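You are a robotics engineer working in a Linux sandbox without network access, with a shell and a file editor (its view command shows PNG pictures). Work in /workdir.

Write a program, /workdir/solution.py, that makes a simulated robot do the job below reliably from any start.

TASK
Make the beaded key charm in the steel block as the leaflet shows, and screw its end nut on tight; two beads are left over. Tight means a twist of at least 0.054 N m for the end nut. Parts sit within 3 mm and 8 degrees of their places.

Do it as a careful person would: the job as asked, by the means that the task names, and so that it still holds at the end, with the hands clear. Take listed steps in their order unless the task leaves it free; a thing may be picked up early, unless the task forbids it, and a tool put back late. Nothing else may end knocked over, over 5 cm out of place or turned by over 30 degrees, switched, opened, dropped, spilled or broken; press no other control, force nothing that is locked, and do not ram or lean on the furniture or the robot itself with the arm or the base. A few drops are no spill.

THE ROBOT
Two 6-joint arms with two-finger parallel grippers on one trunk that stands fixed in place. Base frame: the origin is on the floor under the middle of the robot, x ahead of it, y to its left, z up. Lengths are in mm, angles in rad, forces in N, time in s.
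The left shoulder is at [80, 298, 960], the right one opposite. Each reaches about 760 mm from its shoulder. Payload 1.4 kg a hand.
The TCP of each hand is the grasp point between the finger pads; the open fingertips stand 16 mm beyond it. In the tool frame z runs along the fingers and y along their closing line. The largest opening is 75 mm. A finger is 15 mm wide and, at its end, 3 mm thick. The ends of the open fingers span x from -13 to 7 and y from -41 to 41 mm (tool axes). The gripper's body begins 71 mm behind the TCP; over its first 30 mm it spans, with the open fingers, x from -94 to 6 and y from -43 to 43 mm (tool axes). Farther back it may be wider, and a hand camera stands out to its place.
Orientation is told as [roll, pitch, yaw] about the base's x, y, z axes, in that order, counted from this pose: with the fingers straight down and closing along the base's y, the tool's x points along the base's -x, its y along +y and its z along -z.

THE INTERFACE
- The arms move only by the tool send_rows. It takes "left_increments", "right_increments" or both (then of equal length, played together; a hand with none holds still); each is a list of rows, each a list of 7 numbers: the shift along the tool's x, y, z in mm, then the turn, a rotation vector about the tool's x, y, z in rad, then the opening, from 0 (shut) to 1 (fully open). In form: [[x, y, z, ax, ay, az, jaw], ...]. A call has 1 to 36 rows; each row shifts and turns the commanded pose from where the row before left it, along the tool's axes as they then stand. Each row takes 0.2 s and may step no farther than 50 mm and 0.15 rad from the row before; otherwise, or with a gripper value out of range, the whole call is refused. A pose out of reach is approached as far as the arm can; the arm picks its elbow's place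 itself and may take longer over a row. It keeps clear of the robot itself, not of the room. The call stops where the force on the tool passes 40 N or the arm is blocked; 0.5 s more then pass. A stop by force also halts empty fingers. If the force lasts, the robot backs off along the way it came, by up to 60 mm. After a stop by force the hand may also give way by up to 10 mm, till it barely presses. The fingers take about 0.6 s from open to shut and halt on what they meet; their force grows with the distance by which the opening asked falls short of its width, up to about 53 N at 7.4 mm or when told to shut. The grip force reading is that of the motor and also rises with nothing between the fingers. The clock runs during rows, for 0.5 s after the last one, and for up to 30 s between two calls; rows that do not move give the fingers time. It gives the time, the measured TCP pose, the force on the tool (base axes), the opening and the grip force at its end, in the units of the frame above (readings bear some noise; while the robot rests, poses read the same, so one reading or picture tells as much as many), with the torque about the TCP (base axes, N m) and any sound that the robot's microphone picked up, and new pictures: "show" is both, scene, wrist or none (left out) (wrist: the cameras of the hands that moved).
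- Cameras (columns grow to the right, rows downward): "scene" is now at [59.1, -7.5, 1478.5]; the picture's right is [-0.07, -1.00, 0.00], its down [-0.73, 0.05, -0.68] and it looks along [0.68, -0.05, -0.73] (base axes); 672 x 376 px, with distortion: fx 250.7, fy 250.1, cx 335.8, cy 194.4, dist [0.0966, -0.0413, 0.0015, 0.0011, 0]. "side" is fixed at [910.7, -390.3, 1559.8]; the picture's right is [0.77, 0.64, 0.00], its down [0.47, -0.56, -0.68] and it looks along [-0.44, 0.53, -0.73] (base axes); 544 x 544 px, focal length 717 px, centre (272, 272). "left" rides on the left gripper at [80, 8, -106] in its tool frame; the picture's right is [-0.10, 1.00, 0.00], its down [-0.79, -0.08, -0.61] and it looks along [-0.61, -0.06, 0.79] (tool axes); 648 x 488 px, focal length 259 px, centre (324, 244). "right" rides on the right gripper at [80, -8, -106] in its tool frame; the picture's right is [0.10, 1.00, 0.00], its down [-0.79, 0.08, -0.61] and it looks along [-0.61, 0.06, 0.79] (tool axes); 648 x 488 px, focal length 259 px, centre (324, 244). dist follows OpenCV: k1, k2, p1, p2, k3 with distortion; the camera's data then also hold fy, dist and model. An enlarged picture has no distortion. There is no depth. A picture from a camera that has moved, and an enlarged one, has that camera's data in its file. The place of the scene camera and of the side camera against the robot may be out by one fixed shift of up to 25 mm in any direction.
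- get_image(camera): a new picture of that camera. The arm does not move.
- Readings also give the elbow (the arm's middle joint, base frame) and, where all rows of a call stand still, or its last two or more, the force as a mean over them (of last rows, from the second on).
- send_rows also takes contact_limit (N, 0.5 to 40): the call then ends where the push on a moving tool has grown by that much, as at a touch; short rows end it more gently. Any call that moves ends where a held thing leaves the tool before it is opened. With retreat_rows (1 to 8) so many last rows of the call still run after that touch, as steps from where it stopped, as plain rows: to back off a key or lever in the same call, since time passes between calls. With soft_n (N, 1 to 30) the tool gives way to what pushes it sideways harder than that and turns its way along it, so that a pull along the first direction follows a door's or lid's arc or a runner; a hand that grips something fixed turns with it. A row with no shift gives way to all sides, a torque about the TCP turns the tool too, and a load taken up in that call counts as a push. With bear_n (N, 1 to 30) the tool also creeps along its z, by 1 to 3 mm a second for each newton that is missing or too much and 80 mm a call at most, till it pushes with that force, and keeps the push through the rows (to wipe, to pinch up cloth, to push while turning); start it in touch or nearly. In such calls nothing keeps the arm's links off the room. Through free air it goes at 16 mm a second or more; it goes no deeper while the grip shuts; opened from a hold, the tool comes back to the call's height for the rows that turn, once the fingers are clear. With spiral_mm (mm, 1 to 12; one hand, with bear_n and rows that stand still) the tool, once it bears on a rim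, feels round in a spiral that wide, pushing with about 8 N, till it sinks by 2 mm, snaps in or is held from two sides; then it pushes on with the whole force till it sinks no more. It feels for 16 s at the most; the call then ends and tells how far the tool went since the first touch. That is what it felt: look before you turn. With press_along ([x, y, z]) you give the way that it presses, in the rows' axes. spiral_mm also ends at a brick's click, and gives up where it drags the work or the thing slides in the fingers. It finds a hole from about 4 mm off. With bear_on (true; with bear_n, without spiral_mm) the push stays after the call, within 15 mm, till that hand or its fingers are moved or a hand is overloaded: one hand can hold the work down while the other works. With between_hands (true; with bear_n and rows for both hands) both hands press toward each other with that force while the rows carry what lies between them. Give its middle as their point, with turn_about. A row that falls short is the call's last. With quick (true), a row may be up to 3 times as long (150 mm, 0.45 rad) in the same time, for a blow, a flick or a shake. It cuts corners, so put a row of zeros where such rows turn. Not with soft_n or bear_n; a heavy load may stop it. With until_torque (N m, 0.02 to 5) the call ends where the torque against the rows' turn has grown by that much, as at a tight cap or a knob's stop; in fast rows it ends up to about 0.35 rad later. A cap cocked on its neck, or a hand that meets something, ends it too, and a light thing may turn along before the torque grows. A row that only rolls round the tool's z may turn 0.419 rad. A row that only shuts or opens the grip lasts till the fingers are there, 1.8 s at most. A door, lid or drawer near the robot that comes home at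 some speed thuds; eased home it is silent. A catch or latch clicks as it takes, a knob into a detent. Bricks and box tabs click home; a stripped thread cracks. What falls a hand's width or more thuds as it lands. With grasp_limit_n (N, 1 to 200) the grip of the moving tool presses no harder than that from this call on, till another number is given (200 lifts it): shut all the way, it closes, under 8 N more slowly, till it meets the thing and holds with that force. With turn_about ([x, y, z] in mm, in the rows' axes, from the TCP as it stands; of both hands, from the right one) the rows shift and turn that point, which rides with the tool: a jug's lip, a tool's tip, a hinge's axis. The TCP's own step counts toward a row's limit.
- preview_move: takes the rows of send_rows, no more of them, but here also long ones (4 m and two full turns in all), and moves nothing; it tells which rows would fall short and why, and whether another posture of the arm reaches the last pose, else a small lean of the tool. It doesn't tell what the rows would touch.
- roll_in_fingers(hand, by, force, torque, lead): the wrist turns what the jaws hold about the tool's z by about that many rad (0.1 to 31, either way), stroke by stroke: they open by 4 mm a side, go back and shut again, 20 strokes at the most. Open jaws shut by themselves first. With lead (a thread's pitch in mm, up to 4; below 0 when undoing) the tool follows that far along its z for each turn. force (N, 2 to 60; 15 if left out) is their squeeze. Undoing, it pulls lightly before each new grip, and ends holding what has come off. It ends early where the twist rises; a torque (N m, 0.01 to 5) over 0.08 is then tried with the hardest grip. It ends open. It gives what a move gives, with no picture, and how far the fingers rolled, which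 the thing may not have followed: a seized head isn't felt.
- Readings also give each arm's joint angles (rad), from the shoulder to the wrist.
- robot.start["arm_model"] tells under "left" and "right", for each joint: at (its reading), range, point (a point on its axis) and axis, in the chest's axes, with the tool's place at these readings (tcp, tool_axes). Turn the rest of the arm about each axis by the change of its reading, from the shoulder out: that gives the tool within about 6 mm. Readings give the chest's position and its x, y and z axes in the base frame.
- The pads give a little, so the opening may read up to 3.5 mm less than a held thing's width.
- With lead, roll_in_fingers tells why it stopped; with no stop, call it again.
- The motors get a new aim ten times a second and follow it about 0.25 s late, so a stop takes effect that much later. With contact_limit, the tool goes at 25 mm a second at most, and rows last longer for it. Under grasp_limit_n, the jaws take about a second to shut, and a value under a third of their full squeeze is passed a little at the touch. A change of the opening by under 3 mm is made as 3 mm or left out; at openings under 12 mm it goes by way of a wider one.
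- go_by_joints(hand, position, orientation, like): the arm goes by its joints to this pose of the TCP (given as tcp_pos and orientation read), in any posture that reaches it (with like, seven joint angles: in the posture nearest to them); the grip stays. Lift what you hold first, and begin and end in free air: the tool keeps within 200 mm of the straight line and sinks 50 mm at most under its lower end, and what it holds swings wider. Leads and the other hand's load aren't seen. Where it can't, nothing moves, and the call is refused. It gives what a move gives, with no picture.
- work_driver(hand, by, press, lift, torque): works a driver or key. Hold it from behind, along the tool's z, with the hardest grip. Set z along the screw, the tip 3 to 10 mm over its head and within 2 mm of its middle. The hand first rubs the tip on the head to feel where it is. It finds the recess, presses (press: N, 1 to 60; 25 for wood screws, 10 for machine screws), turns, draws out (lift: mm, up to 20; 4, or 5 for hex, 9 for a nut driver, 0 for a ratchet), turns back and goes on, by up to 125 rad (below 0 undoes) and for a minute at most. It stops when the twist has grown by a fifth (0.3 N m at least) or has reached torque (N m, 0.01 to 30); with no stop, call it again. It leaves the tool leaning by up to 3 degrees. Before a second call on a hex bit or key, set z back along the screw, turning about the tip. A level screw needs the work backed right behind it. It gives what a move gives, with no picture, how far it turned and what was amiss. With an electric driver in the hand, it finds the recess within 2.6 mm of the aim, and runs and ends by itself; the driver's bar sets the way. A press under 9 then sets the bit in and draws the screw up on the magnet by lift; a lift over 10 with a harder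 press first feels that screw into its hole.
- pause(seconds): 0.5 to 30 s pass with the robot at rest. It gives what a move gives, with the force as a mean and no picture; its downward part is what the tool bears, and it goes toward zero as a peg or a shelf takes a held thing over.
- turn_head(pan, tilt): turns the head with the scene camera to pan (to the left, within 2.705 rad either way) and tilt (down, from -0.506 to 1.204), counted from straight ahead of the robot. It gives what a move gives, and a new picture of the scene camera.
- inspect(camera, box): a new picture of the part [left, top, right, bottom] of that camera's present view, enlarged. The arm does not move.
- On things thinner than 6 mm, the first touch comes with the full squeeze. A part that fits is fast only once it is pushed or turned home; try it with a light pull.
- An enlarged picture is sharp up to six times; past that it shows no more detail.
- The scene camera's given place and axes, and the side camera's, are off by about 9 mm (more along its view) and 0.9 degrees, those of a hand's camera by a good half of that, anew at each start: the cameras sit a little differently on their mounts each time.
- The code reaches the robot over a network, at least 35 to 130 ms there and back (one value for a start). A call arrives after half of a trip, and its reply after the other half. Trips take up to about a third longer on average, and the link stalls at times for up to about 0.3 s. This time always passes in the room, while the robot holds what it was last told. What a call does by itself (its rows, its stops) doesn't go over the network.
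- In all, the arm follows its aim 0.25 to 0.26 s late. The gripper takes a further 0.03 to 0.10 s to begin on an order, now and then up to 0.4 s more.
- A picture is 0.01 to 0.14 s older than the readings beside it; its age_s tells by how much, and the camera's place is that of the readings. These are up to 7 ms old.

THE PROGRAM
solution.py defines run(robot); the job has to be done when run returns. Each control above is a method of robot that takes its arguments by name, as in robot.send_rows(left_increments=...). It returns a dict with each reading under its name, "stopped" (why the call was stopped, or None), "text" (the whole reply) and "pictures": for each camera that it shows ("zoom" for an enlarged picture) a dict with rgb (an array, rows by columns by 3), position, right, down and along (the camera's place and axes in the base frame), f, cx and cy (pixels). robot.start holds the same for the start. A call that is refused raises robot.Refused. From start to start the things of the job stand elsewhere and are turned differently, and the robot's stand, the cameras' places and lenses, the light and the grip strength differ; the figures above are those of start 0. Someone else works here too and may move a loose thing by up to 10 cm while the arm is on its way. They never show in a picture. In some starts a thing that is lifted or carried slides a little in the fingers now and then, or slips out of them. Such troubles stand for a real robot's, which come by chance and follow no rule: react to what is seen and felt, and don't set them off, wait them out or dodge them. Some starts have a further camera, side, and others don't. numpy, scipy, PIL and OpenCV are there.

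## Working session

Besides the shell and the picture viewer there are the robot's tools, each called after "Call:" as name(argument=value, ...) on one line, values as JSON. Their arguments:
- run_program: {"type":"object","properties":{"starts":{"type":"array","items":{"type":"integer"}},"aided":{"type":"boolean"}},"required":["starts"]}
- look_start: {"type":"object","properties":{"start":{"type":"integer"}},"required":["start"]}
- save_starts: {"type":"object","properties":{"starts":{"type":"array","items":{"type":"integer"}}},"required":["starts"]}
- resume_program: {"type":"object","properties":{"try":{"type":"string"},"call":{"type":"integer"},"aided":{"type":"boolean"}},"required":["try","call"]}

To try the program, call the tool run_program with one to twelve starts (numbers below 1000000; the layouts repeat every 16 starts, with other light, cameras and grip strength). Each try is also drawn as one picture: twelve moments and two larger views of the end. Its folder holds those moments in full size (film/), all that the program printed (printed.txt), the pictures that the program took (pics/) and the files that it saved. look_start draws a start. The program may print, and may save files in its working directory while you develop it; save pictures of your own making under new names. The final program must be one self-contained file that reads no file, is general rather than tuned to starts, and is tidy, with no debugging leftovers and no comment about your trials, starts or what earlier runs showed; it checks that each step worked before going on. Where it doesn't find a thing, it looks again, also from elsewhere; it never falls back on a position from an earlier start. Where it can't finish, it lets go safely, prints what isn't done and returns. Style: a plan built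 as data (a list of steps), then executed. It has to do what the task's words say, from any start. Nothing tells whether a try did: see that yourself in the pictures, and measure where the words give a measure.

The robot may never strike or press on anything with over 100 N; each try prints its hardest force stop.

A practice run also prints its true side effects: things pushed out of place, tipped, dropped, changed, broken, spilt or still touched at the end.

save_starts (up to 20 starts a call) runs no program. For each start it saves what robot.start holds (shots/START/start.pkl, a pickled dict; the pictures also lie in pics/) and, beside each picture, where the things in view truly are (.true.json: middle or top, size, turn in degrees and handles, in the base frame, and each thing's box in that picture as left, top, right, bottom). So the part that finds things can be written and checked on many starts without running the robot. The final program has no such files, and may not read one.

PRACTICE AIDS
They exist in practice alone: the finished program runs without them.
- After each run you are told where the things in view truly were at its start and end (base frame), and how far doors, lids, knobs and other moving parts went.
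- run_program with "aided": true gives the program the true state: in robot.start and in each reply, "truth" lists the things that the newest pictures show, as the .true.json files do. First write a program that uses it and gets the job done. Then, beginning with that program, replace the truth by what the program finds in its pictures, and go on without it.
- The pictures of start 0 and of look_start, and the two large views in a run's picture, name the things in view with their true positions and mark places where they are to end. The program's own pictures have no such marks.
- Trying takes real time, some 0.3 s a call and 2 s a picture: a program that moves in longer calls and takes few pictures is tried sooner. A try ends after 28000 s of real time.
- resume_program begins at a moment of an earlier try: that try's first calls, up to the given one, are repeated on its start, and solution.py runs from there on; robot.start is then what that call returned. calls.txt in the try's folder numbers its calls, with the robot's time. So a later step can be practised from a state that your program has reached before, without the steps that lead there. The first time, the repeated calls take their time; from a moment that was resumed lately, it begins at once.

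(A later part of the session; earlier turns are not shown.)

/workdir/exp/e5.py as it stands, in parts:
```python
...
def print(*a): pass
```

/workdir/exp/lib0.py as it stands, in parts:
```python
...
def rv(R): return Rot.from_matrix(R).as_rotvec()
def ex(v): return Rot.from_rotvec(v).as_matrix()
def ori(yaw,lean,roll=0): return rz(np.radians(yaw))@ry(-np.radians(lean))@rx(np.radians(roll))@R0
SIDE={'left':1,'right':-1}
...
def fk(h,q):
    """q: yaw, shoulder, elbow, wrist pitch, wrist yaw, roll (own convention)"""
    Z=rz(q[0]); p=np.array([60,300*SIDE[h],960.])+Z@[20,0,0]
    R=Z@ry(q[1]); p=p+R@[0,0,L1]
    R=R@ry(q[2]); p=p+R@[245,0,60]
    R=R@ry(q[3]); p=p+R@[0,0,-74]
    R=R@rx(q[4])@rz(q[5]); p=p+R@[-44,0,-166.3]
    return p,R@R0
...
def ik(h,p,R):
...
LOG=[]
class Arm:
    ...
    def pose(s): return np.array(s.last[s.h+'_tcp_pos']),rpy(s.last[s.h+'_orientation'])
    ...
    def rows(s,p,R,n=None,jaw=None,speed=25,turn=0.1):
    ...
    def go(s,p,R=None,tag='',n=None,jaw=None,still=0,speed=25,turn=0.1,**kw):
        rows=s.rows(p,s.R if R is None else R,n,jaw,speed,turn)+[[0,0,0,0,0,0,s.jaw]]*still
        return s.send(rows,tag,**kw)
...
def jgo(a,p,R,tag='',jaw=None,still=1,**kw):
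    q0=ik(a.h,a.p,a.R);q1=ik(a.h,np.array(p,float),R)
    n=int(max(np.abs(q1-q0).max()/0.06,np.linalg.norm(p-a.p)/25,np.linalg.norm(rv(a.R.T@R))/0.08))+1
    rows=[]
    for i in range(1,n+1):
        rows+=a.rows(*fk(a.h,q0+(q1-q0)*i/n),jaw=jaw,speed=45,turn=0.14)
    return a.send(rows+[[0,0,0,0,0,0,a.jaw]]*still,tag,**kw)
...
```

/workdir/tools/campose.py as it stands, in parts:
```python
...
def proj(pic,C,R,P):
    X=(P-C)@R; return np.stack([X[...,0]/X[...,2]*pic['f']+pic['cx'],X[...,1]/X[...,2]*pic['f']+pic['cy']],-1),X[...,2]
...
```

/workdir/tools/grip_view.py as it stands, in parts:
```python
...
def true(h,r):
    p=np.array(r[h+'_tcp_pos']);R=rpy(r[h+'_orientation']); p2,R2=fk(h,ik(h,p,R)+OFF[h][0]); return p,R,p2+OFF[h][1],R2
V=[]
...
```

```bash
cd /workdir && cat exp/e5.py && cat tools/campose.py && cat tools/grip_view.py && cat tools/mont.py
```

```text
def zoom(robot,cam,pic,P,w):
    X=np.array([pic['right'],pic['down'],pic['along']])@(np.array(P)-pic['position']); x=X[:2]/X[2]
    if 'dist' in pic: r=x@x; x=x*(1+pic['dist'][0]*r+pic['dist'][1]*r*r)
    H,W=pic['rgb'].shape[:2]; h=w*H/W; u=np.clip(x[0]*pic['f']+pic['cx'],w/2,W-w/2); v=np.clip(x[1]*pic['f']+pic['cy'],h/2,H-h/2)
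    return robot.inspect(camera=cam,box=[int(u-w/2),int(v-h/2),int(u-w/2)+w,int(v-h/2)+int(h)])
def run(robot):
    A={h:Arm(robot,h) for h in SIDE}
    for h in A: jgo(A[h],np.array([230,480*SIDE[h],980]),ori(0,0),'park')
    r=robot.turn_head(pan=0,tilt=1.0); keep(r); pic=r['pictures']['scene']
    for x in (590,385):
        for y in (350,30,-290): keep(zoom(robot,'scene',pic,[x,y,745],160))
    keep(zoom(robot,'scene',pic,[760,30,870],180))
    for h in A:
        keep(robot.inspect(camera=h,box=[240,170,430,280]))
        A[h].go(A[h].p,jaw=0,still=4,tag='shut'); keep(robot.inspect(camera=h,box=[280,180,390,262]))
    if abs(robot.start['left_tcp_pos'][0]-355.9)<1:
        L,Rr=A['left'],A['right']
        jgo(Rr,np.array([330,-130,960.]),ori(90,75),'obs',jaw=1)
        for yaw,lean,jaw in ((0,0,1),(-90,0,1),(-90,0,.3),(80,0,.3),(-90,80,1)):
            jgo(L,np.array([340,130,900.]) if lean==0 else np.array([400,40,960.]),ori(yaw,lean),'show',jaw=jaw,still=3)
            r=robot.get_image(camera='right'); keep(r)
            keep(zoom(robot,'scene',pic,L.p+L.R@[-10,0,-80],170))
            if lean==0:
                jgo(Rr,np.array([330,-130,1040.]),ori(90,55),'obs'); keep(robot.get_image(camera='right'))
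                keep(zoom(robot,'right',LOG[-1]['pics'][-1][1],L.p+L.R@[-10,0,-60],260))
                jgo(Rr,np.array([330,-130,960.]),ori(90,75),'obs')
    pickle.dump(LOG,open('log.pkl','wb'))
def print(*a): pass
import sys; exec(open('/workdir/exp/lib0.py').read())
import cv2
from scipy.optimize import least_squares
from scipy.ndimage import map_coordinates as mc
def rect(c,yaw,a,b,z):
    Z=rz(np.radians(yaw)); P=[np.array([c[0],c[1],0])+Z@[sx*a/2,sy*b/2,0]+[0,0,z] for sx,sy in((1,1),(-1,1),(-1,-1),(1,-1))]
    return [(P[i],P[(i+1)%4]) for i in range(4)]
def model(x=None):
    x=np.zeros(10) if x is None else x
    E=rect([512,68],-90,80,60,768)+rect([484+x[0],245+x[1]],-85+x[2],142+x[6],122+x[6],746+x[7])+rect([492+x[3],-112+x[4]],-90+x[5],142+x[6],122+x[6],746+x[7])
    P=[];T=[]
    for a,b in E:
        for t in np.linspace(.06,.94,24): P.append(a+(b-a)*t);T.append((b-a)/np.linalg.norm(b-a))
    return np.array(P),np.array(T)
def proj(pic,C,R,P):
    X=(P-C)@R; return np.stack([X[...,0]/X[...,2]*pic['f']+pic['cx'],X[...,1]/X[...,2]*pic['f']+pic['cy']],-1),X[...,2]
def camof(pic):
    R=np.array([pic['right'],pic['down'],pic['along']],float).T
    U,_,V=np.linalg.svd(R); return np.array(pic['position'],float),U@V
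def samp(img,uv): return mc(img,[uv[...,1]-0.5,uv[...,0]-0.5],order=1,mode='constant')
def vis(uv,z): 
    u,v=uv[...,0],uv[...,1]
    return (z>30)&(u>4)&(u<644)&(v>4)&(v<484)&~((v>205)&(u>130)&(u<540))
def fit(pic):
    g=np.log(pic['rgb'].astype(np.float32)+15); C,R=camof(pic); P,T=model()
    def grads(s):
        b=cv2.GaussianBlur(g[...,0],(0,0),s); return cv2.Sobel(b,cv2.CV_32F,1,0)/8,cv2.Sobel(b,cv2.CV_32F,0,1)/8
    gx,gy=grads(2.0)
    cen=np.repeat(np.array([P[i*96:(i+1)*96].mean(0) for i in range(3)]),96,0)
    def normals(C,R):
        uv,z=proj(pic,C,R,P); t=proj(pic,C,R,P+T)[0]-uv; t/=np.linalg.norm(t,axis=1)[:,None]; n=np.stack([-t[:,1],t[:,0]],1)
        n*=np.sign(((uv-proj(pic,C,R,P+(cen-P)*.01)[0])*n).sum(1))[:,None]
        return uv,z,n
    uv,z,n=normals(C,R); best=[]
    a=np.radians(np.arange(-8,8.1,0.8)); W=np.stack(np.meshgrid(a,a,a),-1).reshape(-1,3)
    tcp=C+R@[0,0,130]
    Rs=Rot.from_rotvec(W).as_matrix()@R
    X=np.einsum('pi,kij->kpj',P[::2]-C,Rs); U=X[...,:2]/X[...,2:]*pic['f']+[pic['cx'],pic['cy']]
    s=(np.clip(samp(gx,U)*n[::2,0]+samp(gy,U)*n[::2,1],-.02,.08)*vis(U,X[...,2])).sum(1)
    res=[]
    for k in np.argsort(-s)[:6]:
      R1=Rs[k];C1=C.copy()
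      for rad,sg in ((8,1.5),(5,1),(3,.7),(2,.6),(1.5,.6)):
        hx,hy=grads(sg); uv,z,n=normals(C1,R1); ts=np.arange(-rad,rad+.01,.1)
        U=uv[:,None]+ts[None,:,None]*n[:,None]; G=samp(hx,U)*n[:,:1]+samp(hy,U)*n[:,1:]
        G[:96]=np.abs(G[:96])
        j=G.argmax(1); ok=vis(uv,z)&(G.max(1)>.04)&(j>0)&(j<len(ts)-1); M=U[np.arange(len(U)),j]
        if ok.sum()<30: break
        f=lambda x:np.r_[((proj(pic,C1+x[:3],ex(x[3:])@R1,P)[0]-M)*n).sum(1)[ok],(C1+x[:3]-C)*.02]
        r=least_squares(f,np.zeros(6),loss='cauchy',f_scale=rad/5,x_scale=[1,1,1,.004,.004,.004]); C1=C1+r.x[:3];R1=ex(r.x[3:])@R1
      else: res.append(((np.abs(r.fun[:-3])<.4).sum(),vis(uv,z).sum(),C1,R1,ok,M,n))
    return max(res,key=lambda t:t[0]) if res else None
if __name__=='__main__':
    d=sys.argv[1]; LOG=pickle.load(open(d+'/log.pkl','rb')); out=[]
    for e in LOG:
        if e['tag']!='cal': continue
        pic=e['pics'][0][1]; r=fit(pic)
        if r is None: continue
        C,R=camof(pic); out.append((e,r))
    pickle.dump(out,open(d+'/fit.pkl','wb'))
from campose import *
LOG=pickle.load(open('runs/007_start0/log.pkl','rb'))
OFF={'left':(np.radians([-1.09,-.38,-.1,4.61,2.89,-4.26]),np.array([16,-3.3,-3.]),[8.08,-2.77,-6.19],[-.38,.53,.2]),'right':(np.radians([-.39,.19,.05,3.64,.18,1.22]),np.array([12,.3,-2.3]),[3,-8,-5],[-.24,.41,.21])}
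def true(h,r):
    p=np.array(r[h+'_tcp_pos']);R=rpy(r[h+'_orientation']); p2,R2=fk(h,ik(h,p,R)+OFF[h][0]); return p,R,p2+OFF[h][1],R2
V=[]
for e in LOG:
    for k,pic in e.get('pics',[]):
        if e['tag'] in('show','obs') and pic['rgb'].shape[1]==648:
            p,R,p2,R2=true('right',e['r']); C,Rc=camof(pic)
            C=p2+R2@(R.T@(C-p)+OFF['right'][2]); Rc=R2@ex(np.radians(OFF['right'][3]))@R.T@Rc
            _,_,pl,Rl=true('left',e['r'])
            V.append((pic,Rl.T@(C-pl),Rl.T@Rc,e['r']['left_opening']))
if __name__=='__main__':
  ims=[]
  for i,(pic,C,R,o) in enumerate(V):
    print(i,C,pic['f'],o)
    ims.append((255*(pic['rgb']/255.)**.55).astype(np.uint8))
  while len(ims)%4: ims.append(ims[0]*0)
  cv2.imwrite('view/a.png',cv2.resize(np.vstack([np.hstack(ims[i:i+4]) for i in range(0,len(ims),4)]),None,fx=.7,fy=.7,interpolation=cv2.INTER_AREA)[...,::-1])
import sys
from PIL import Image
def mont(files, out, cols, scale=1.0):
    ims=[Image.open(f).convert('RGB') for f in files]
    ims=[i.resize((int(i.width*scale),int(i.height*scale)),Image.LANCZOS) for i in ims]
    w=max(i.width for i in ims); h=max(i.height for i in ims)
    rows=(len(ims)+cols-1)//cols
    M=Image.new('RGB',(w*cols,h*rows))
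    for k,i in enumerate(ims): M.paste(i,((k%cols)*w,(k//cols)*h))
    M.save(out)
if __name__=='__main__':
    mont(sys.argv[4:], sys.argv[1], int(sys.argv[2]), float(sys.argv[3]))
```

View /workdir/start0/pics/000_scene.png

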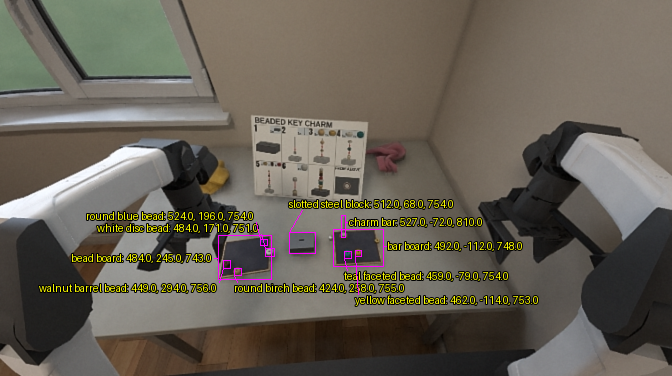

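```bash
cd /workdir && ls runs/007_start0/pics | head -40 && python3 tools/mont.py view/a.png 3 0.8 $(ls runs/007_start2/pics/*.png | head -13 | tail -12)
```

```text
000_left.json
000_left.png
000_right.json
000_right.png
000_scene.json
000_scene.png
000_side.json
000_side.png
004_scene.json
004_scene.png
005_zoom.json
005_zoom.png
006_zoom.json
006_zoom.png
007_zoom.json
007_zoom.png
008_zoom.json
008_zoom.png
009_zoom.json
009_zoom.png
010_zoom.json
010_zoom.png
011_zoom.json
011_zoom.png
012_zoom.json
012_zoom.png
014_zoom.json
014_zoom.png
015_zoom.json
015_zoom.png
017_zoom.json
017_zoom.png
022_right.json
022_right.png
023_zoom.json
023_zoom.png
025_right.json
025_right.png
026_zoom.json
026_zoom.png
```

View /workdir/view/a.png

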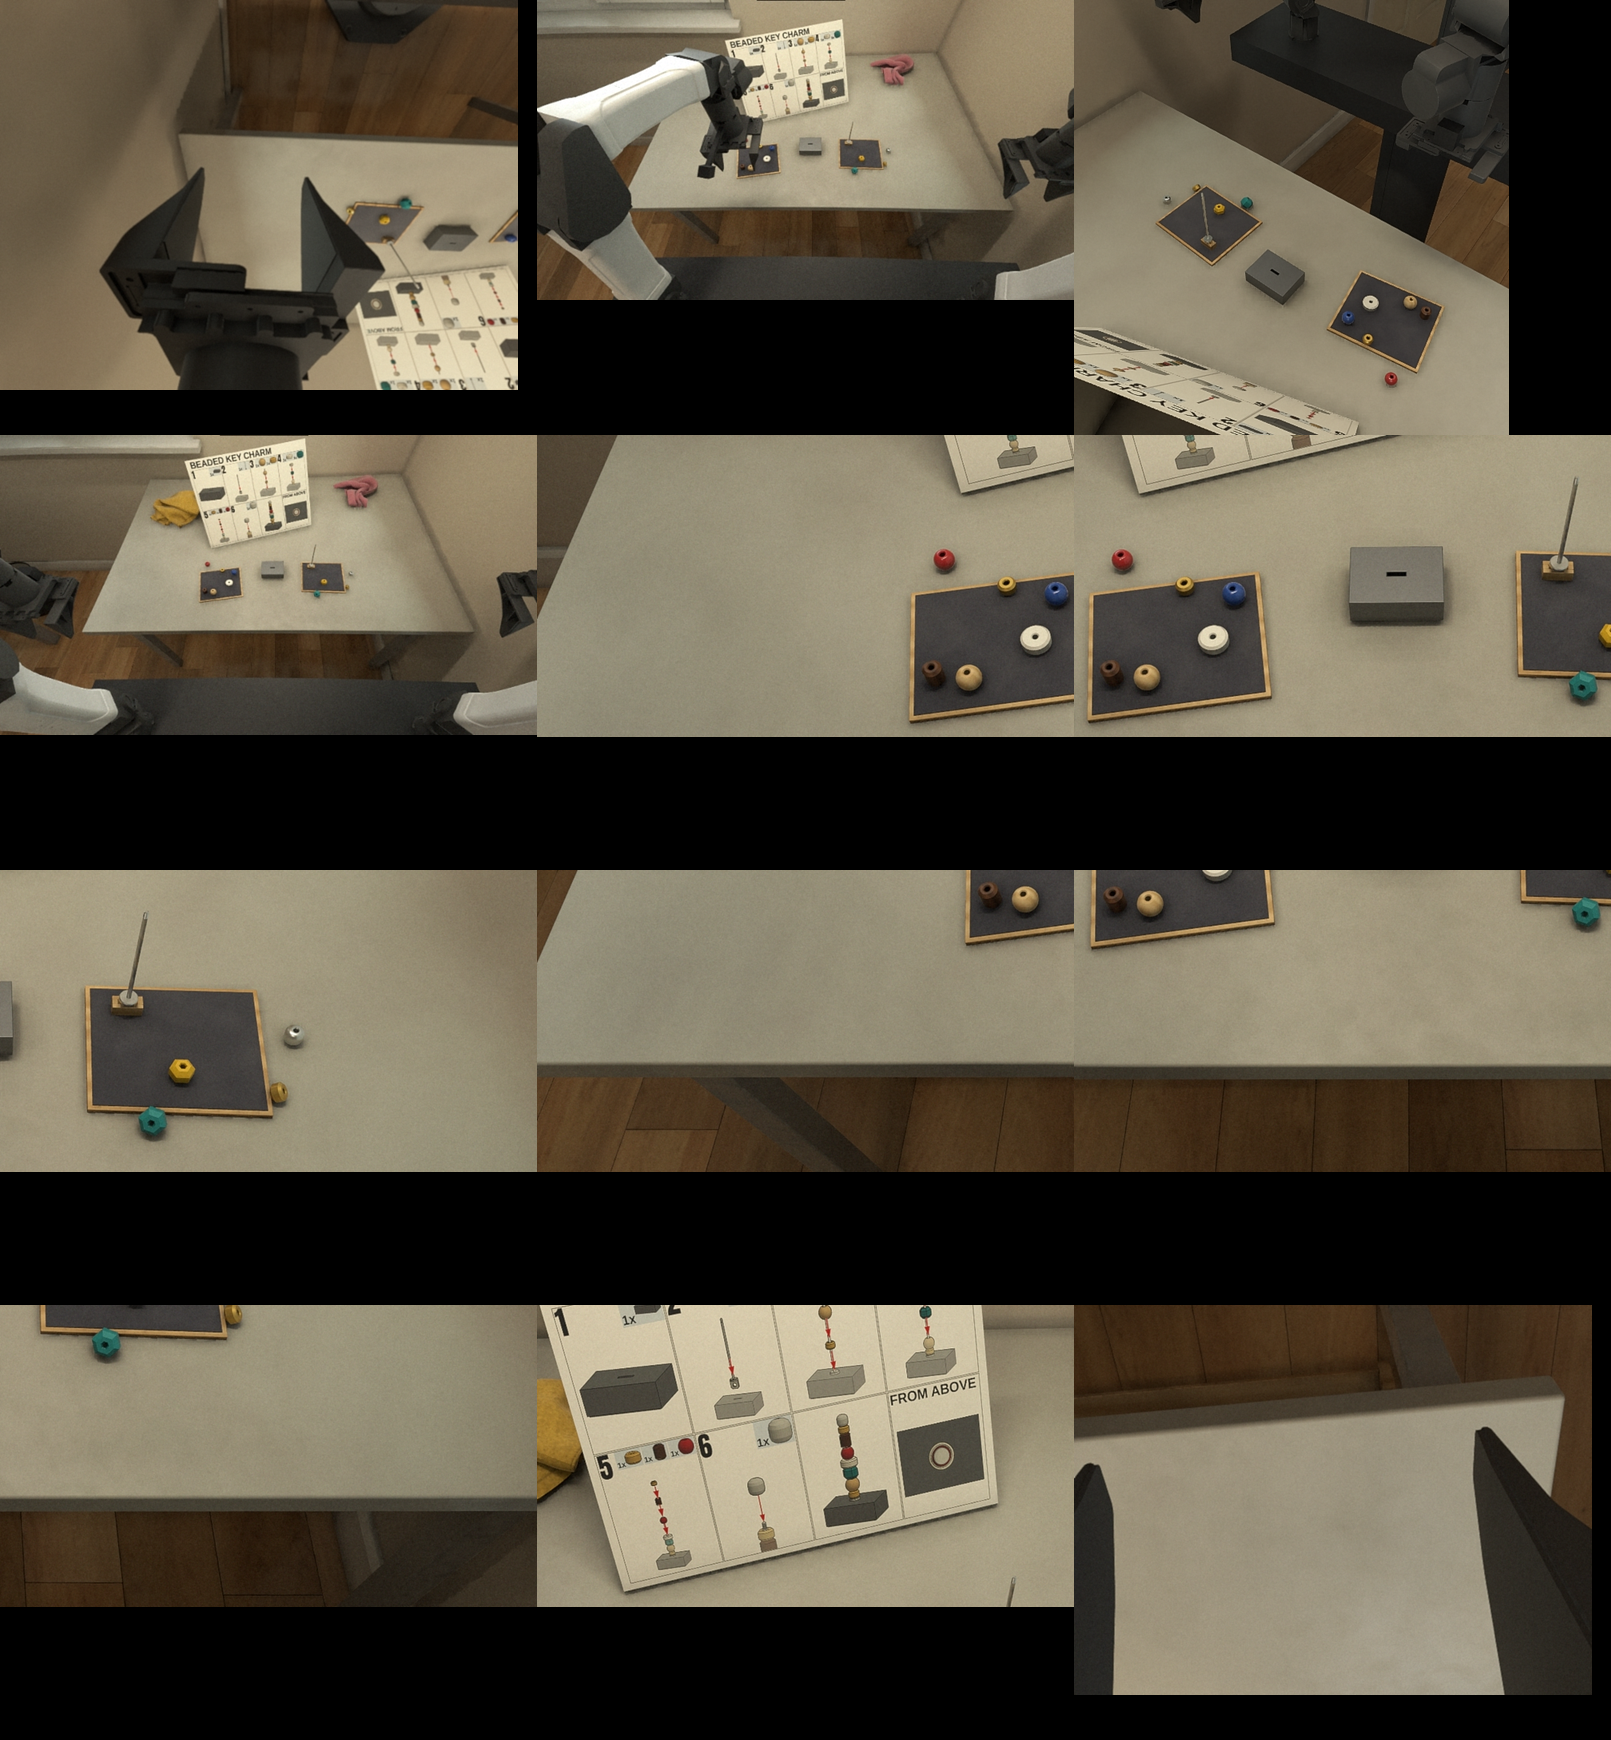

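```bash
cd /workdir && python3 tools/mont.py view/a.png 4 0.75 runs/007_start{0,2,4,5,6,9,11,13}/pics/011_zoom.png; cd tools; python3 - <<'E'
import os; os.chdir('/workdir')
import sys; sys.path.insert(0,'tools')
from grip_view import *
# draw a grid in the tool x-z plane (y=0) for side view, and y-z plane for back view
outs=[]
for idx,plane in((2,'xz'),(5,'yz'),(11,'yz')):
    pic,C,R,o=V[idx]; print(idx,C,o)
    im=(255*(pic['rgb']/255.)**.5).astype(np.uint8); S=2; im=cv2.resize(im,None,fx=S,fy=S,interpolation=cv2.INTER_CUBIC)
    for a in range(-120,121,20):
        for z in range(-220,41,20):
            P=np.array([[a,0,z]] if plane=='xz' else [[0,a,z]],float); uv,_=proj(pic,C,R,P); u,v=(uv[0]*S).astype(int)
            cv2.circle(im,(u,v),2,(255,0,0) if (a%100 or z%100) else (0,0,255),-1)
    outs.append(im)
cv2.imwrite('view/b.png',np.hstack(outs[:2])[...,::-1][:, :][::1])
E
```

```text
2 [ -41.65 -398.45 -156.46] 74.5
5 [-397.29   33.33 -162.4 ] 74.5
11 [ 380.23 -113.93 -166.18] 22.9
```

View /workdir/view/a.png

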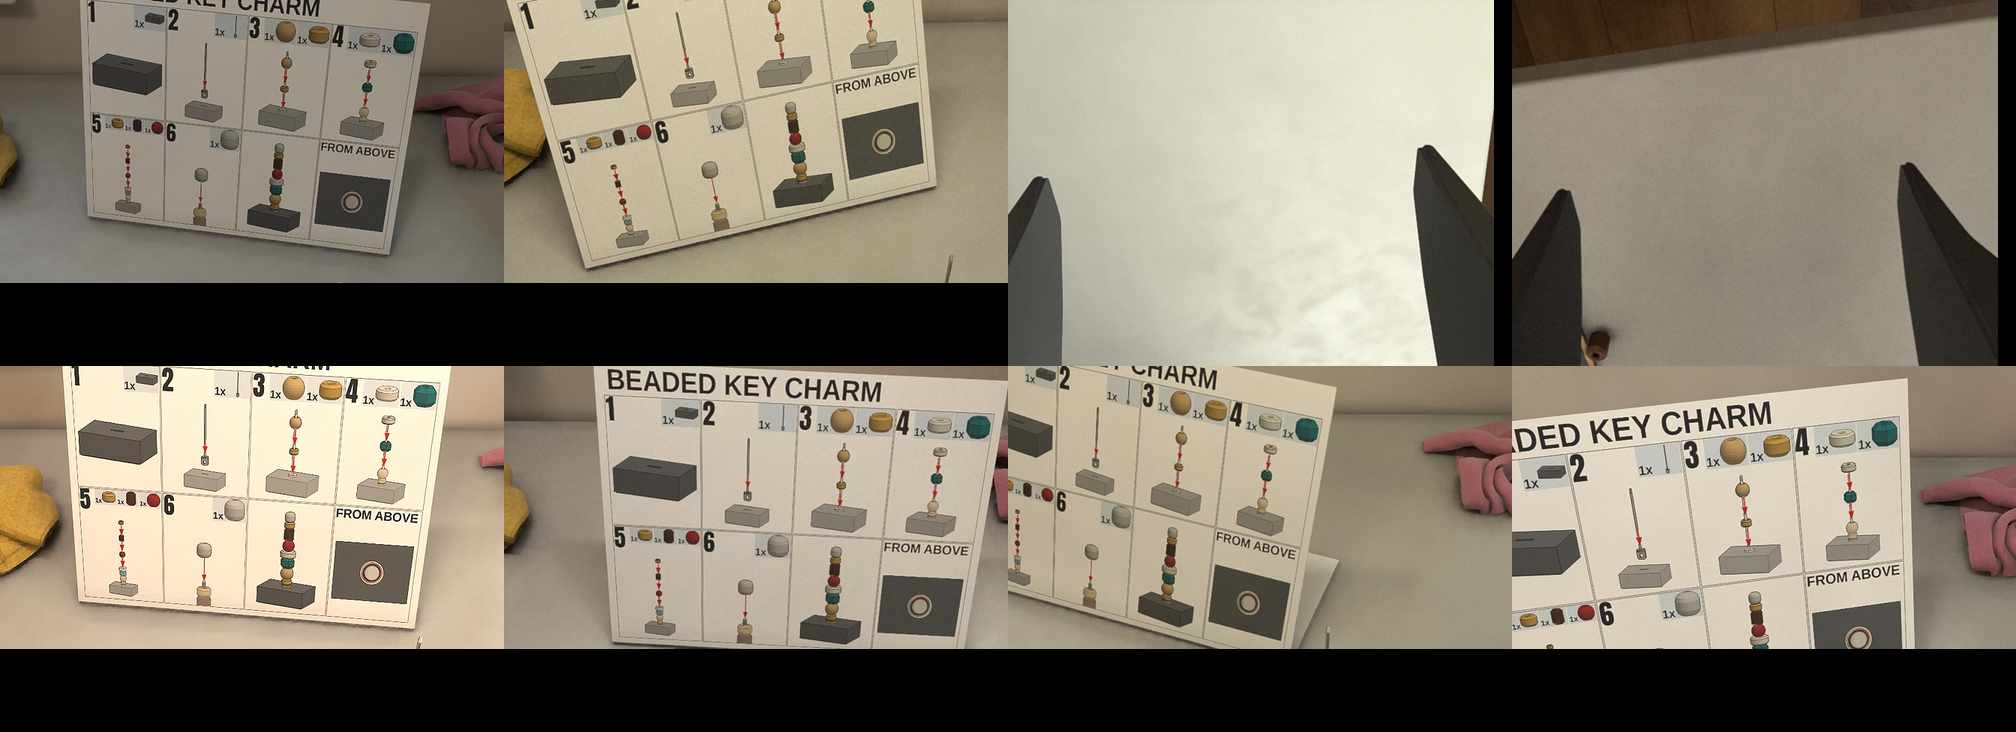

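View /workdir/view/b.png

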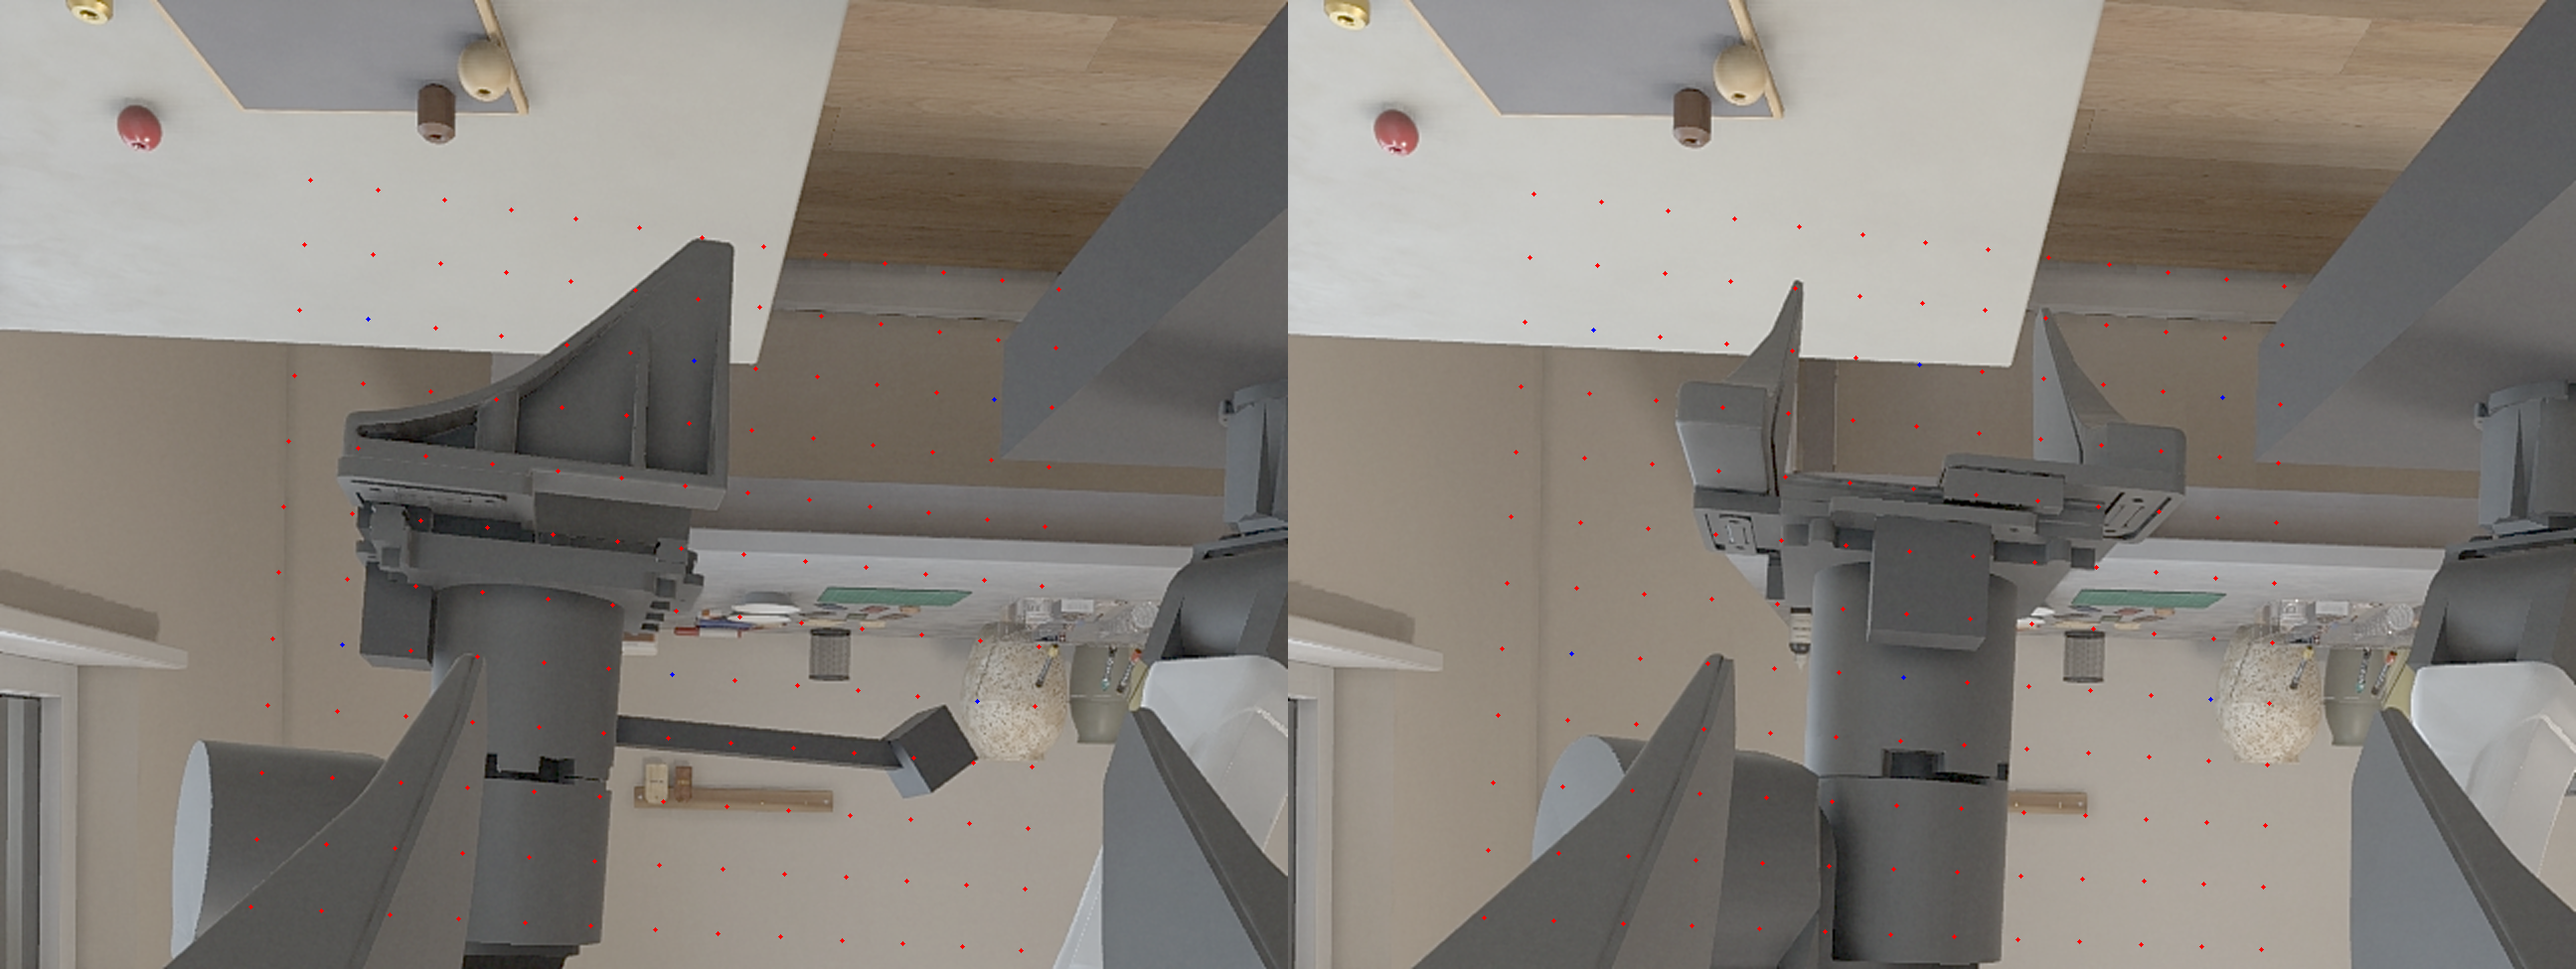

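```bash
cd /workdir
python3 - <<'E'
import json
d=json.load(open('/workdir/shots/0/pics/000_scene.true.json')) if __import__('os').path.exists('/workdir/shots/0/pics/000_scene.true.json') else None
print(d)
E
ls shots/0 shots/0/pics; cat runs/007_start0/printed.txt | tail -5; ls runs/007_start0
```

```text
{'time_s': 0.0, 'things': [{'name': 'charm bar', 'centre': [527.0, -72.0, 810.0], 'size': [16.0, 16.0, 129.0], 'yaw': -90.0, 'tilt': 3, 'foot_top_z': [746.0, 875.0], 'box': [341, 215, 345, 237]}, {'name': 'brass spacer bead', 'centre': [572.0, 245.0, 745.0], 'size': [16.0, 15.0, 10.0], 'yaw': -70.0, 'tilt': 0, 'foot_top_z': [740.0, 750.0]}, {'name': 'round birch bead', 'centre': [424.0, 258.0, 755.0], 'size': [21.0, 20.0, 18.0], 'yaw': -161.0, 'tilt': 0, 'foot_top_z': [746.0, 764.0], 'box': [234, 268, 241, 275]}, {'name': 'teal faceted bead', 'centre': [459.0, -79.0, 754.0], 'size': [23.0, 20.0, 17.0], 'yaw': 12.0, 'tilt': 0, 'foot_top_z': [746.0, 763.0], 'box': [344, 251, 351, 258]}, {'name': 'white disc bead', 'centre': [484.0, 171.0, 751.0], 'size': [25.0, 24.0, 11.0], 'yaw': 65.0, 'tilt': 0, 'foot_top_z': [746.0, 757.0], 'box': [265, 248, 274, 256]}, {'name': 'round red bead', 'centre': [590.0, 339.0, 748.0], 'size': [19.0, 18.0, 16.0], 'yaw': 45.0, 'tilt': 0, 'foot_top_z': [740.0, 756.0]}, {'name': 'walnut barrel bead', 'centre': [449.0, 294.0, 756.0], 'size': [16.0, 15.0, 20.0], 'yaw': -85.0, 'tilt': 0, 'foot_top_z': [746.0, 766.0], 'box': [223, 260, 230, 268]}, {'name': 'brass spacer bead', 'centre': [504.0, -184.0, 751.0], 'size': [16.0, 15.0, 10.0], 'yaw': -23.0, 'tilt': 0, 'foot_top_z': [746.0, 756.0]}, {'name': 'end nut', 'centre': [527.0, -29.0, 747.0], 'size': [16.0, 16.0, 15.0], 'yaw': 108.0, 'tilt': 0, 'foot_top_z': [740.0, 755.0]}, {'name': 'bead board',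 'centre': [484.0, 245.0, 743.0], 'size': [150.0, 130.0, 6.0], 'yaw': -85.0, 'tilt': 0, 'foot_top_z': [740.0, 746.0], 'box': [218, 235, 271, 279]}, {'name': 'round blue bead', 'centre': [524.0, 196.0, 754.0], 'size': [20.0, 19.0, 17.0], 'yaw': -85.0, 'tilt': 0, 'foot_top_z': [746.0, 763.0], 'box': [260, 239, 267, 245]}, {'name': 'slotted steel block', 'centre': [512.0, 68.0, 754.0], 'size': [80.0, 60.0, 28.0], 'yaw': -90.0, 'tilt': 0, 'foot_top_z': [740.0, 768.0], 'box': [289, 232, 315, 253]}, {'name': 'yellow faceted bead', 'centre': [462.0, -114.0, 753.0], 'size': [21.0, 18.0, 15.0], 'yaw': -90.0, 'tilt': 0, 'foot_top_z': [746.0, 761.0], 'box': [355, 250, 361, 256]}, {'name': 'bar board', 'centre': [492.0, -112.0, 748.0], 'size': [150.0, 130.0, 17.0], 'yaw': -90.0, 'tilt': 0, 'foot_top_z': [740.0, 757.0], 'box': [333, 229, 383, 266]}]}
shots/0:
pics
start.pkl

shots/0/pics:
000_left.json
000_left.png
000_left.true.json
000_right.json
000_right.png
000_right.true.json
000_scene.json
000_scene.png
000_scene.true.json
000_side.json
000_side.png
000_side.true.json
calls.txt
film
film.png
log.pkl
pics
printed.txt
solution.py
```

```bash
cd /workdir && cat > exp/lib1.py <<'E'
OFF={'left':(np.radians([-1.09,-.38,-.1,4.61,2.89,-4.26]),np.array([16,-3.3,-3.])),'right':(np.radians([-.39,.19,.05,3.64,.18,1.22]),np.array([12,.3,-2.3]))}
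import builtins
def plog(*a):
    builtins.print(*a,file=open('log.txt','a'))
class TA(Arm):
    def true(s):
        p,R=fk(s.h,ik(s.h,*s.pose())+OFF[s.h][0]); return p+OFF[s.h][1],R
    def toread(s,p,R):
        q=ik(s.h,np.array(p,float)-OFF[s.h][1],R)
        assert q is not None,('reach',p)
        return fk(s.h,q-OFF[s.h][0])
    def send(s,rows,tag='',**kw):
        for i in range(0,len(rows),36):
            s.last=s.r.send_rows(**{s.h+'_increments':rows[i:i+36]},**kw)
        p,R=s.true()
        LOG.append(dict(tag=tag,h=s.h,p=s.p.copy(),R=s.R.copy(),r={k:v for k,v in s.last.items() if k!='pictures'}))
        l=s.last
        plog(tag,s.h[0],'t%.1f'%l['time_s'],'true',p,'dp',s.pose()[0]-s.p,'F',l[s.h+'_force'],'M',l[s.h+'_moment'],'o',l[s.h+'_opening'],l[s.h+'_finger_force'],l['stopped'] or '')
        return s.last
    def far(s,p,R,tag='',**kw):
        jgo(s,*s.toread(p,R),tag,**kw); s.tp,s.tR=np.array(p,float),R
    def fix(s,n=2,tol=.5):
        for i in range(n):
            p,R=s.toread(s.tp,s.tR); p0,R0_=s.pose(); d=p-p0
            if np.linalg.norm(d)<tol: break
            s.go(s.p+d*.9,ex(rv(R@R0_.T)*.9)@s.R,'fix',still=1)
    def to(s,p,R=None,tag='',fix=2,**kw):
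        R=s.tR if R is None else R
        p1,R1=s.toread(p,R); p0,R0_=s.toread(s.tp,s.tR); s.tp,s.tR=np.array(p,float),R
        r=s.go(s.p+p1-p0,R1@R0_.T@s.R,tag,**kw); s.fix(fix); return r
    def grip(s,w,**kw): return s.go(s.p,jaw=w/75,still=2,tag='grip',**kw)
    def sync(s): s.tp,s.tR=s.true()
def truth(robot,cam='scene',*names):
    r=robot.get_image(camera=cam); T={}
    for t in r['truth']:
        T.setdefault(t['name'],[]).append(t)
        if any(n in t['name'] for n in names): plog('   ',t['name'],t['centre'],'yaw',t['yaw'],'tilt',t['tilt'],t['foot_top_z'])
    return T
def look(robot,arm,P,w=108):
    p,R=arm.true(); C=p+R@(np.array([80,8*SIDE[arm.h],-106.])+({'left':[8.08,-2.77,-6.19],'right':[3,-8,-5]}[arm.h]))
    pic=robot.start['pictures'].get(arm.h)
    s=SIDE[arm.h]; A=np.array([[-.1*s,1,0],[-.79,-.08*s,-.61],[-.61,-.06*s,.79]])
    X=A@R.T@(np.array(P)-C); u,v=X[:2]/X[2]*259+[324,244]; h=w*488/648
    u=np.clip(u,w/2,648-w/2);v=np.clip(v,h/2,488-h/2)
    r=robot.inspect(camera=arm.h,box=[int(u-w/2),int(v-h/2),int(u-w/2)+w,int(v-h/2)+int(h)]); return r
E
cat > exp/e6.py <<'E'
def run(robot):
    L,R=TA(robot,'left'),TA(robot,'right')
    L.far([470,190,850],ori(-75,60),'obs'); L.fix(1)
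    bar=np.array([527,-72,810.])
    O=ori(25,45)
    R.far(bar-O[:,2]*70,O,'pre',jaw=30/75); R.fix()
    R.to(bar,tag='at',speed=10)
    truth(robot,'scene','bar'); look(robot,R,bar,200)
    R.grip(0); truth(robot,'scene','bar'); look(robot,R,bar,200)
    R.to(bar+[0,0,45],tag='lift',speed=6); T=truth(robot,'scene','bar')
    slot=np.array([512,68,768.])
    R.to([512,68,810+28+3],tag='over',speed=15)
    for i in range(2):
        T=truth(robot,'left','bar'); look(robot,L,slot+[0,0,10],160)
        t=T['charm bar'][0]; d=np.array([512,68,768+3+64.5])-t['centre']
        R.to(R.tp+d,tag='corr')
    look(robot,L,slot+[0,0,10],160); look(robot,R,slot+[0,0,10],160)
    pickle.dump(LOG,open('log.pkl','wb'))
E
cat exp/lib0.py exp/lib1.py exp/e6.py > solution.py
```

```text
(no output)
```

Call:
run_program(starts=[0], aided=true)

```text
start 0: the program ran to its end; ended at 35 s after 32 calls; force stops 0; side effects: charm bar is still touched; picture: runs/008_start0/film.png
truly, at the start (base frame, mm): charm bar middle [527.0, -72.0, 810.0], turned -90.0 degrees; brass spacer bead middle [572.0, 245.0, 745.0], turned -70.0 degrees; round birch bead middle [424.0, 258.0, 755.0], turned -161.0 degrees; teal faceted bead middle [459.0, -79.0, 754.0], turned 12.0 degrees; white disc bead middle [484.0, 171.0, 751.0], turned 65.0 degrees; round red bead middle [590.0, 339.0, 748.0], turned 45.0 degrees; walnut barrel bead middle [449.0, 294.0, 756.0], turned -85.0 degrees; brass spacer bead middle [504.0, -184.0, 751.0], turned -23.0 degrees; end nut middle [527.0, -29.0, 747.0], turned 108.0 degrees; bead board middle [484.0, 245.0, 743.0], turned -85.0 degrees; round blue bead middle [524.0, 196.0, 754.0], turned -85.0 degrees; slotted steel block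 middle [512.0, 68.0, 754.0], turned -90.0 degrees; yellow faceted bead middle [462.0, -114.0, 753.0], turned -90.0 degrees; bar board middle [492.0, -112.0, 748.0], turned -90.0 degrees
truly, at the end (base frame, mm): charm bar middle [511.0, 68.0, 833.0], turned -88.0 degrees; brass spacer bead middle [572.0, 245.0, 745.0], turned -70.0 degrees; round birch bead middle [424.0, 258.0, 755.0], turned -161.0 degrees; teal faceted bead middle [456.0, -79.0, 754.0], turned 14.0 degrees; white disc bead middle [484.0, 171.0, 751.0], turned 65.0 degrees; round red bead middle [590.0, 339.0, 748.0], turned 45.0 degrees; walnut barrel bead middle [449.0, 294.0, 756.0], turned -85.0 degrees; brass spacer bead middle [503.0, -183.0, 751.0], turned -22.0 degrees; end nut middle [527.0, -27.0, 747.0], turned 109.0 degrees; slotted steel block middle [512.0, 68.0, 754.0], turned -90.0 degrees; round blue bead middle [524.0, 196.0, 754.0], turned -85.0 degrees; bead board middle [484.0, 245.0, 743.0], turned -85.0 degrees; bar board middle [489.0, -111.0, 748.0], turned -89.0 degrees; yellow faceted bead middle [459.0, -114.0, 753.0], turned -89.0 degrees; leaflet middle [811.0, 38.0, 873.0], turned -100.0 degrees
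```

```bash
cd /workdir && cat runs/008_start0/log.txt; python3 tools/mont.py view/a.png 3 0.8 runs/008_start0/pics/*zoom.png
```

```text
obs l t5.0 true [470.91 190.3  852.52] dp [0.95 0.27 2.52] F [0.1, 0.0, 0.7] M [0.0, 0.03, 0.04] o 75.0 0.1 
fix l t6.0 true [469.24 189.8  850.13] dp [0.11 0.02 2.39] F [-1.5, -0.7, -0.1] M [0.07, 0.0, 0.02] o 75.0 0.0 
pre r t11.9 true [483.07 -95.33 861.62] dp [ 0.95 -2.5   2.16] F [-1.1, -0.3, 0.9] M [-0.07, 0.01, 0.0] o 30.1 0.1 
fix r t12.9 true [481.38 -92.72 858.47] dp [ 0.11 -2.04  0.91] F [-1.3, -1.8, 0.6] M [0.01, 0.0, 0.06] o 30.1 0.0 
fix r t13.9 true [482.28 -92.71 858.87] dp [ 0.33 -1.86  0.37] F [-1.1, -1.1, 0.7] M [0.01, -0.05, -0.01] o 30.1 0.0 
at r t16.1 true [525.21 -71.3  810.01] dp [-1.57 -1.31  0.92] F [-5.4, -3.7, 3.1] M [-0.07, 0.1, -0.02] o 30.1 0.0 
fix r t17.1 true [527.56 -71.16 810.71] dp [-0.84 -0.54  1.63] F [-0.4, 0.1, 1.0] M [0.01, 0.04, 0.0] o 30.1 0.1 
fix r t18.1 true [528.43 -70.64 811.01] dp [0.45 0.73 2.67] F [0.5, 0.8, 0.2] M [0.0, 0.05, 0.05] o 30.1 0.1 
    charm bar [527.0, -72.0, 810.0] yaw -90.0 tilt 3 [746.0, 875.0]
    walnut barrel bead [449.0, 294.0, 756.0] yaw -85.0 tilt 0 [746.0, 766.0]
    bar board [492.0, -112.0, 748.0] yaw -90.0 tilt 0 [740.0, 757.0]
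grip r t19.6 true [528.93 -71.42 811.19] dp [ 0.95 -0.07  2.87] F [0.2, 0.1, 1.2] M [0.02, 0.12, 0.05] o 2.4 52.7 
    charm bar [527.0, -71.0, 810.0] yaw -89.0 tilt 3 [746.0, 875.0]
    walnut barrel bead [449.0, 294.0, 756.0] yaw -85.0 tilt 0 [746.0, 766.0]
    bar board [492.0, -110.0, 748.0] yaw -89.0 tilt 0 [740.0, 757.0]
lift r t22.0 true [526.43 -72.11 846.17] dp [-1.39 -0.69 -7.35] F [-0.8, -1.4, -1.9] M [0.03, -0.09, -0.01] o 2.4 53.1 
fix r t22.9 true [526.56 -72.49 855.35] dp [-1.74 -1.15 -6.17] F [0.8, 0.1, -1.4] M [0.01, -0.04, 0.02] o 2.4 53.2 
fix r t23.9 true [527.31 -71.97 855.29] dp [-1.39 -1.08 -5.91] F [0.0, 0.1, -2.0] M [0.03, -0.02, 0.02] o 2.4 52.8 
    charm bar [525.0, -72.0, 854.0] yaw -89.0 tilt 2 [789.0, 919.0]
    walnut barrel bead [449.0, 294.0, 756.0] yaw -85.0 tilt 0 [746.0, 766.0]
    bar board [489.0, -111.0, 748.0] yaw -89.0 tilt 0 [740.0, 757.0]
over r t26.6 true [513.26  67.22 848.16] dp [-0.56 -1.99  1.12] F [-1.3, -2.1, 1.1] M [-0.02, 0.05, 0.1] o 2.4 52.7 
fix r t27.6 true [512.35  67.44 842.4 ] dp [-0.33 -2.49  1.82] F [-2.4, -2.1, 0.2] M [-0.01, -0.07, 0.02] o 2.4 52.8 
fix r t28.6 true [511.96  67.84 842.1 ] dp [-0.42 -2.61  2.8 ] F [-1.3, -1.4, 0.0] M [-0.03, -0.02, 0.0] o 2.4 52.8 
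    charm bar [510.0, 66.0, 839.0] yaw -88.0 tilt 2 [775.0, 904.0]
    walnut barrel bead [449.0, 294.0, 756.0] yaw -85.0 tilt 0 [746.0, 766.0]
    bar board [489.0, -111.0, 748.0] yaw -89.0 tilt 0 [740.0, 757.0]
corr r t29.5 true [513.23  69.28 836.95] dp [-1.12 -3.13  1.09] F [-0.5, -2.0, -1.2] M [0.0, -0.02, 0.0] o 2.4 52.5 
fix r t30.5 true [514.69  71.39 838.58] dp [-0.39 -1.67  2.27] F [-2.5, -2.1, 0.3] M [0.01, -0.05, 0.06] o 2.4 53.1 
fix r t31.5 true [513.75  70.48 837.53] dp [-0.71 -1.32  2.18] F [3.5, 2.2, -1.2] M [-0.02, 0.01, 0.04] o 2.4 53.0 
    charm bar [512.0, 69.0, 834.0] yaw -88.0 tilt 2 [770.0, 899.0]
    walnut barrel bead [449.0, 294.0, 756.0] yaw -85.0 tilt 0 [746.0, 766.0]
    bar board [489.0, -111.0, 748.0] yaw -89.0 tilt 0 [740.0, 757.0]
corr r t32.4 true [515.2   69.01 838.13] dp [ 0.77 -1.8   1.27] F [6.6, 6.5, -1.5] M [-0.08, 0.05, -0.02] o 2.4 52.6 
fix r t33.4 true [513.03  69.87 836.77] dp [-0.32 -0.89 -0.92] F [6.1, 5.7, -1.5] M [-0.13, 0.06, 0.04] o 2.4 52.8 
fix r t34.4 true [513.68  68.48 835.68] dp [-0.49 -1.47 -4.08] F [-0.4, 0.1, -1.5] M [-0.03, -0.05, 0.01] o 2.4 52.8 
```

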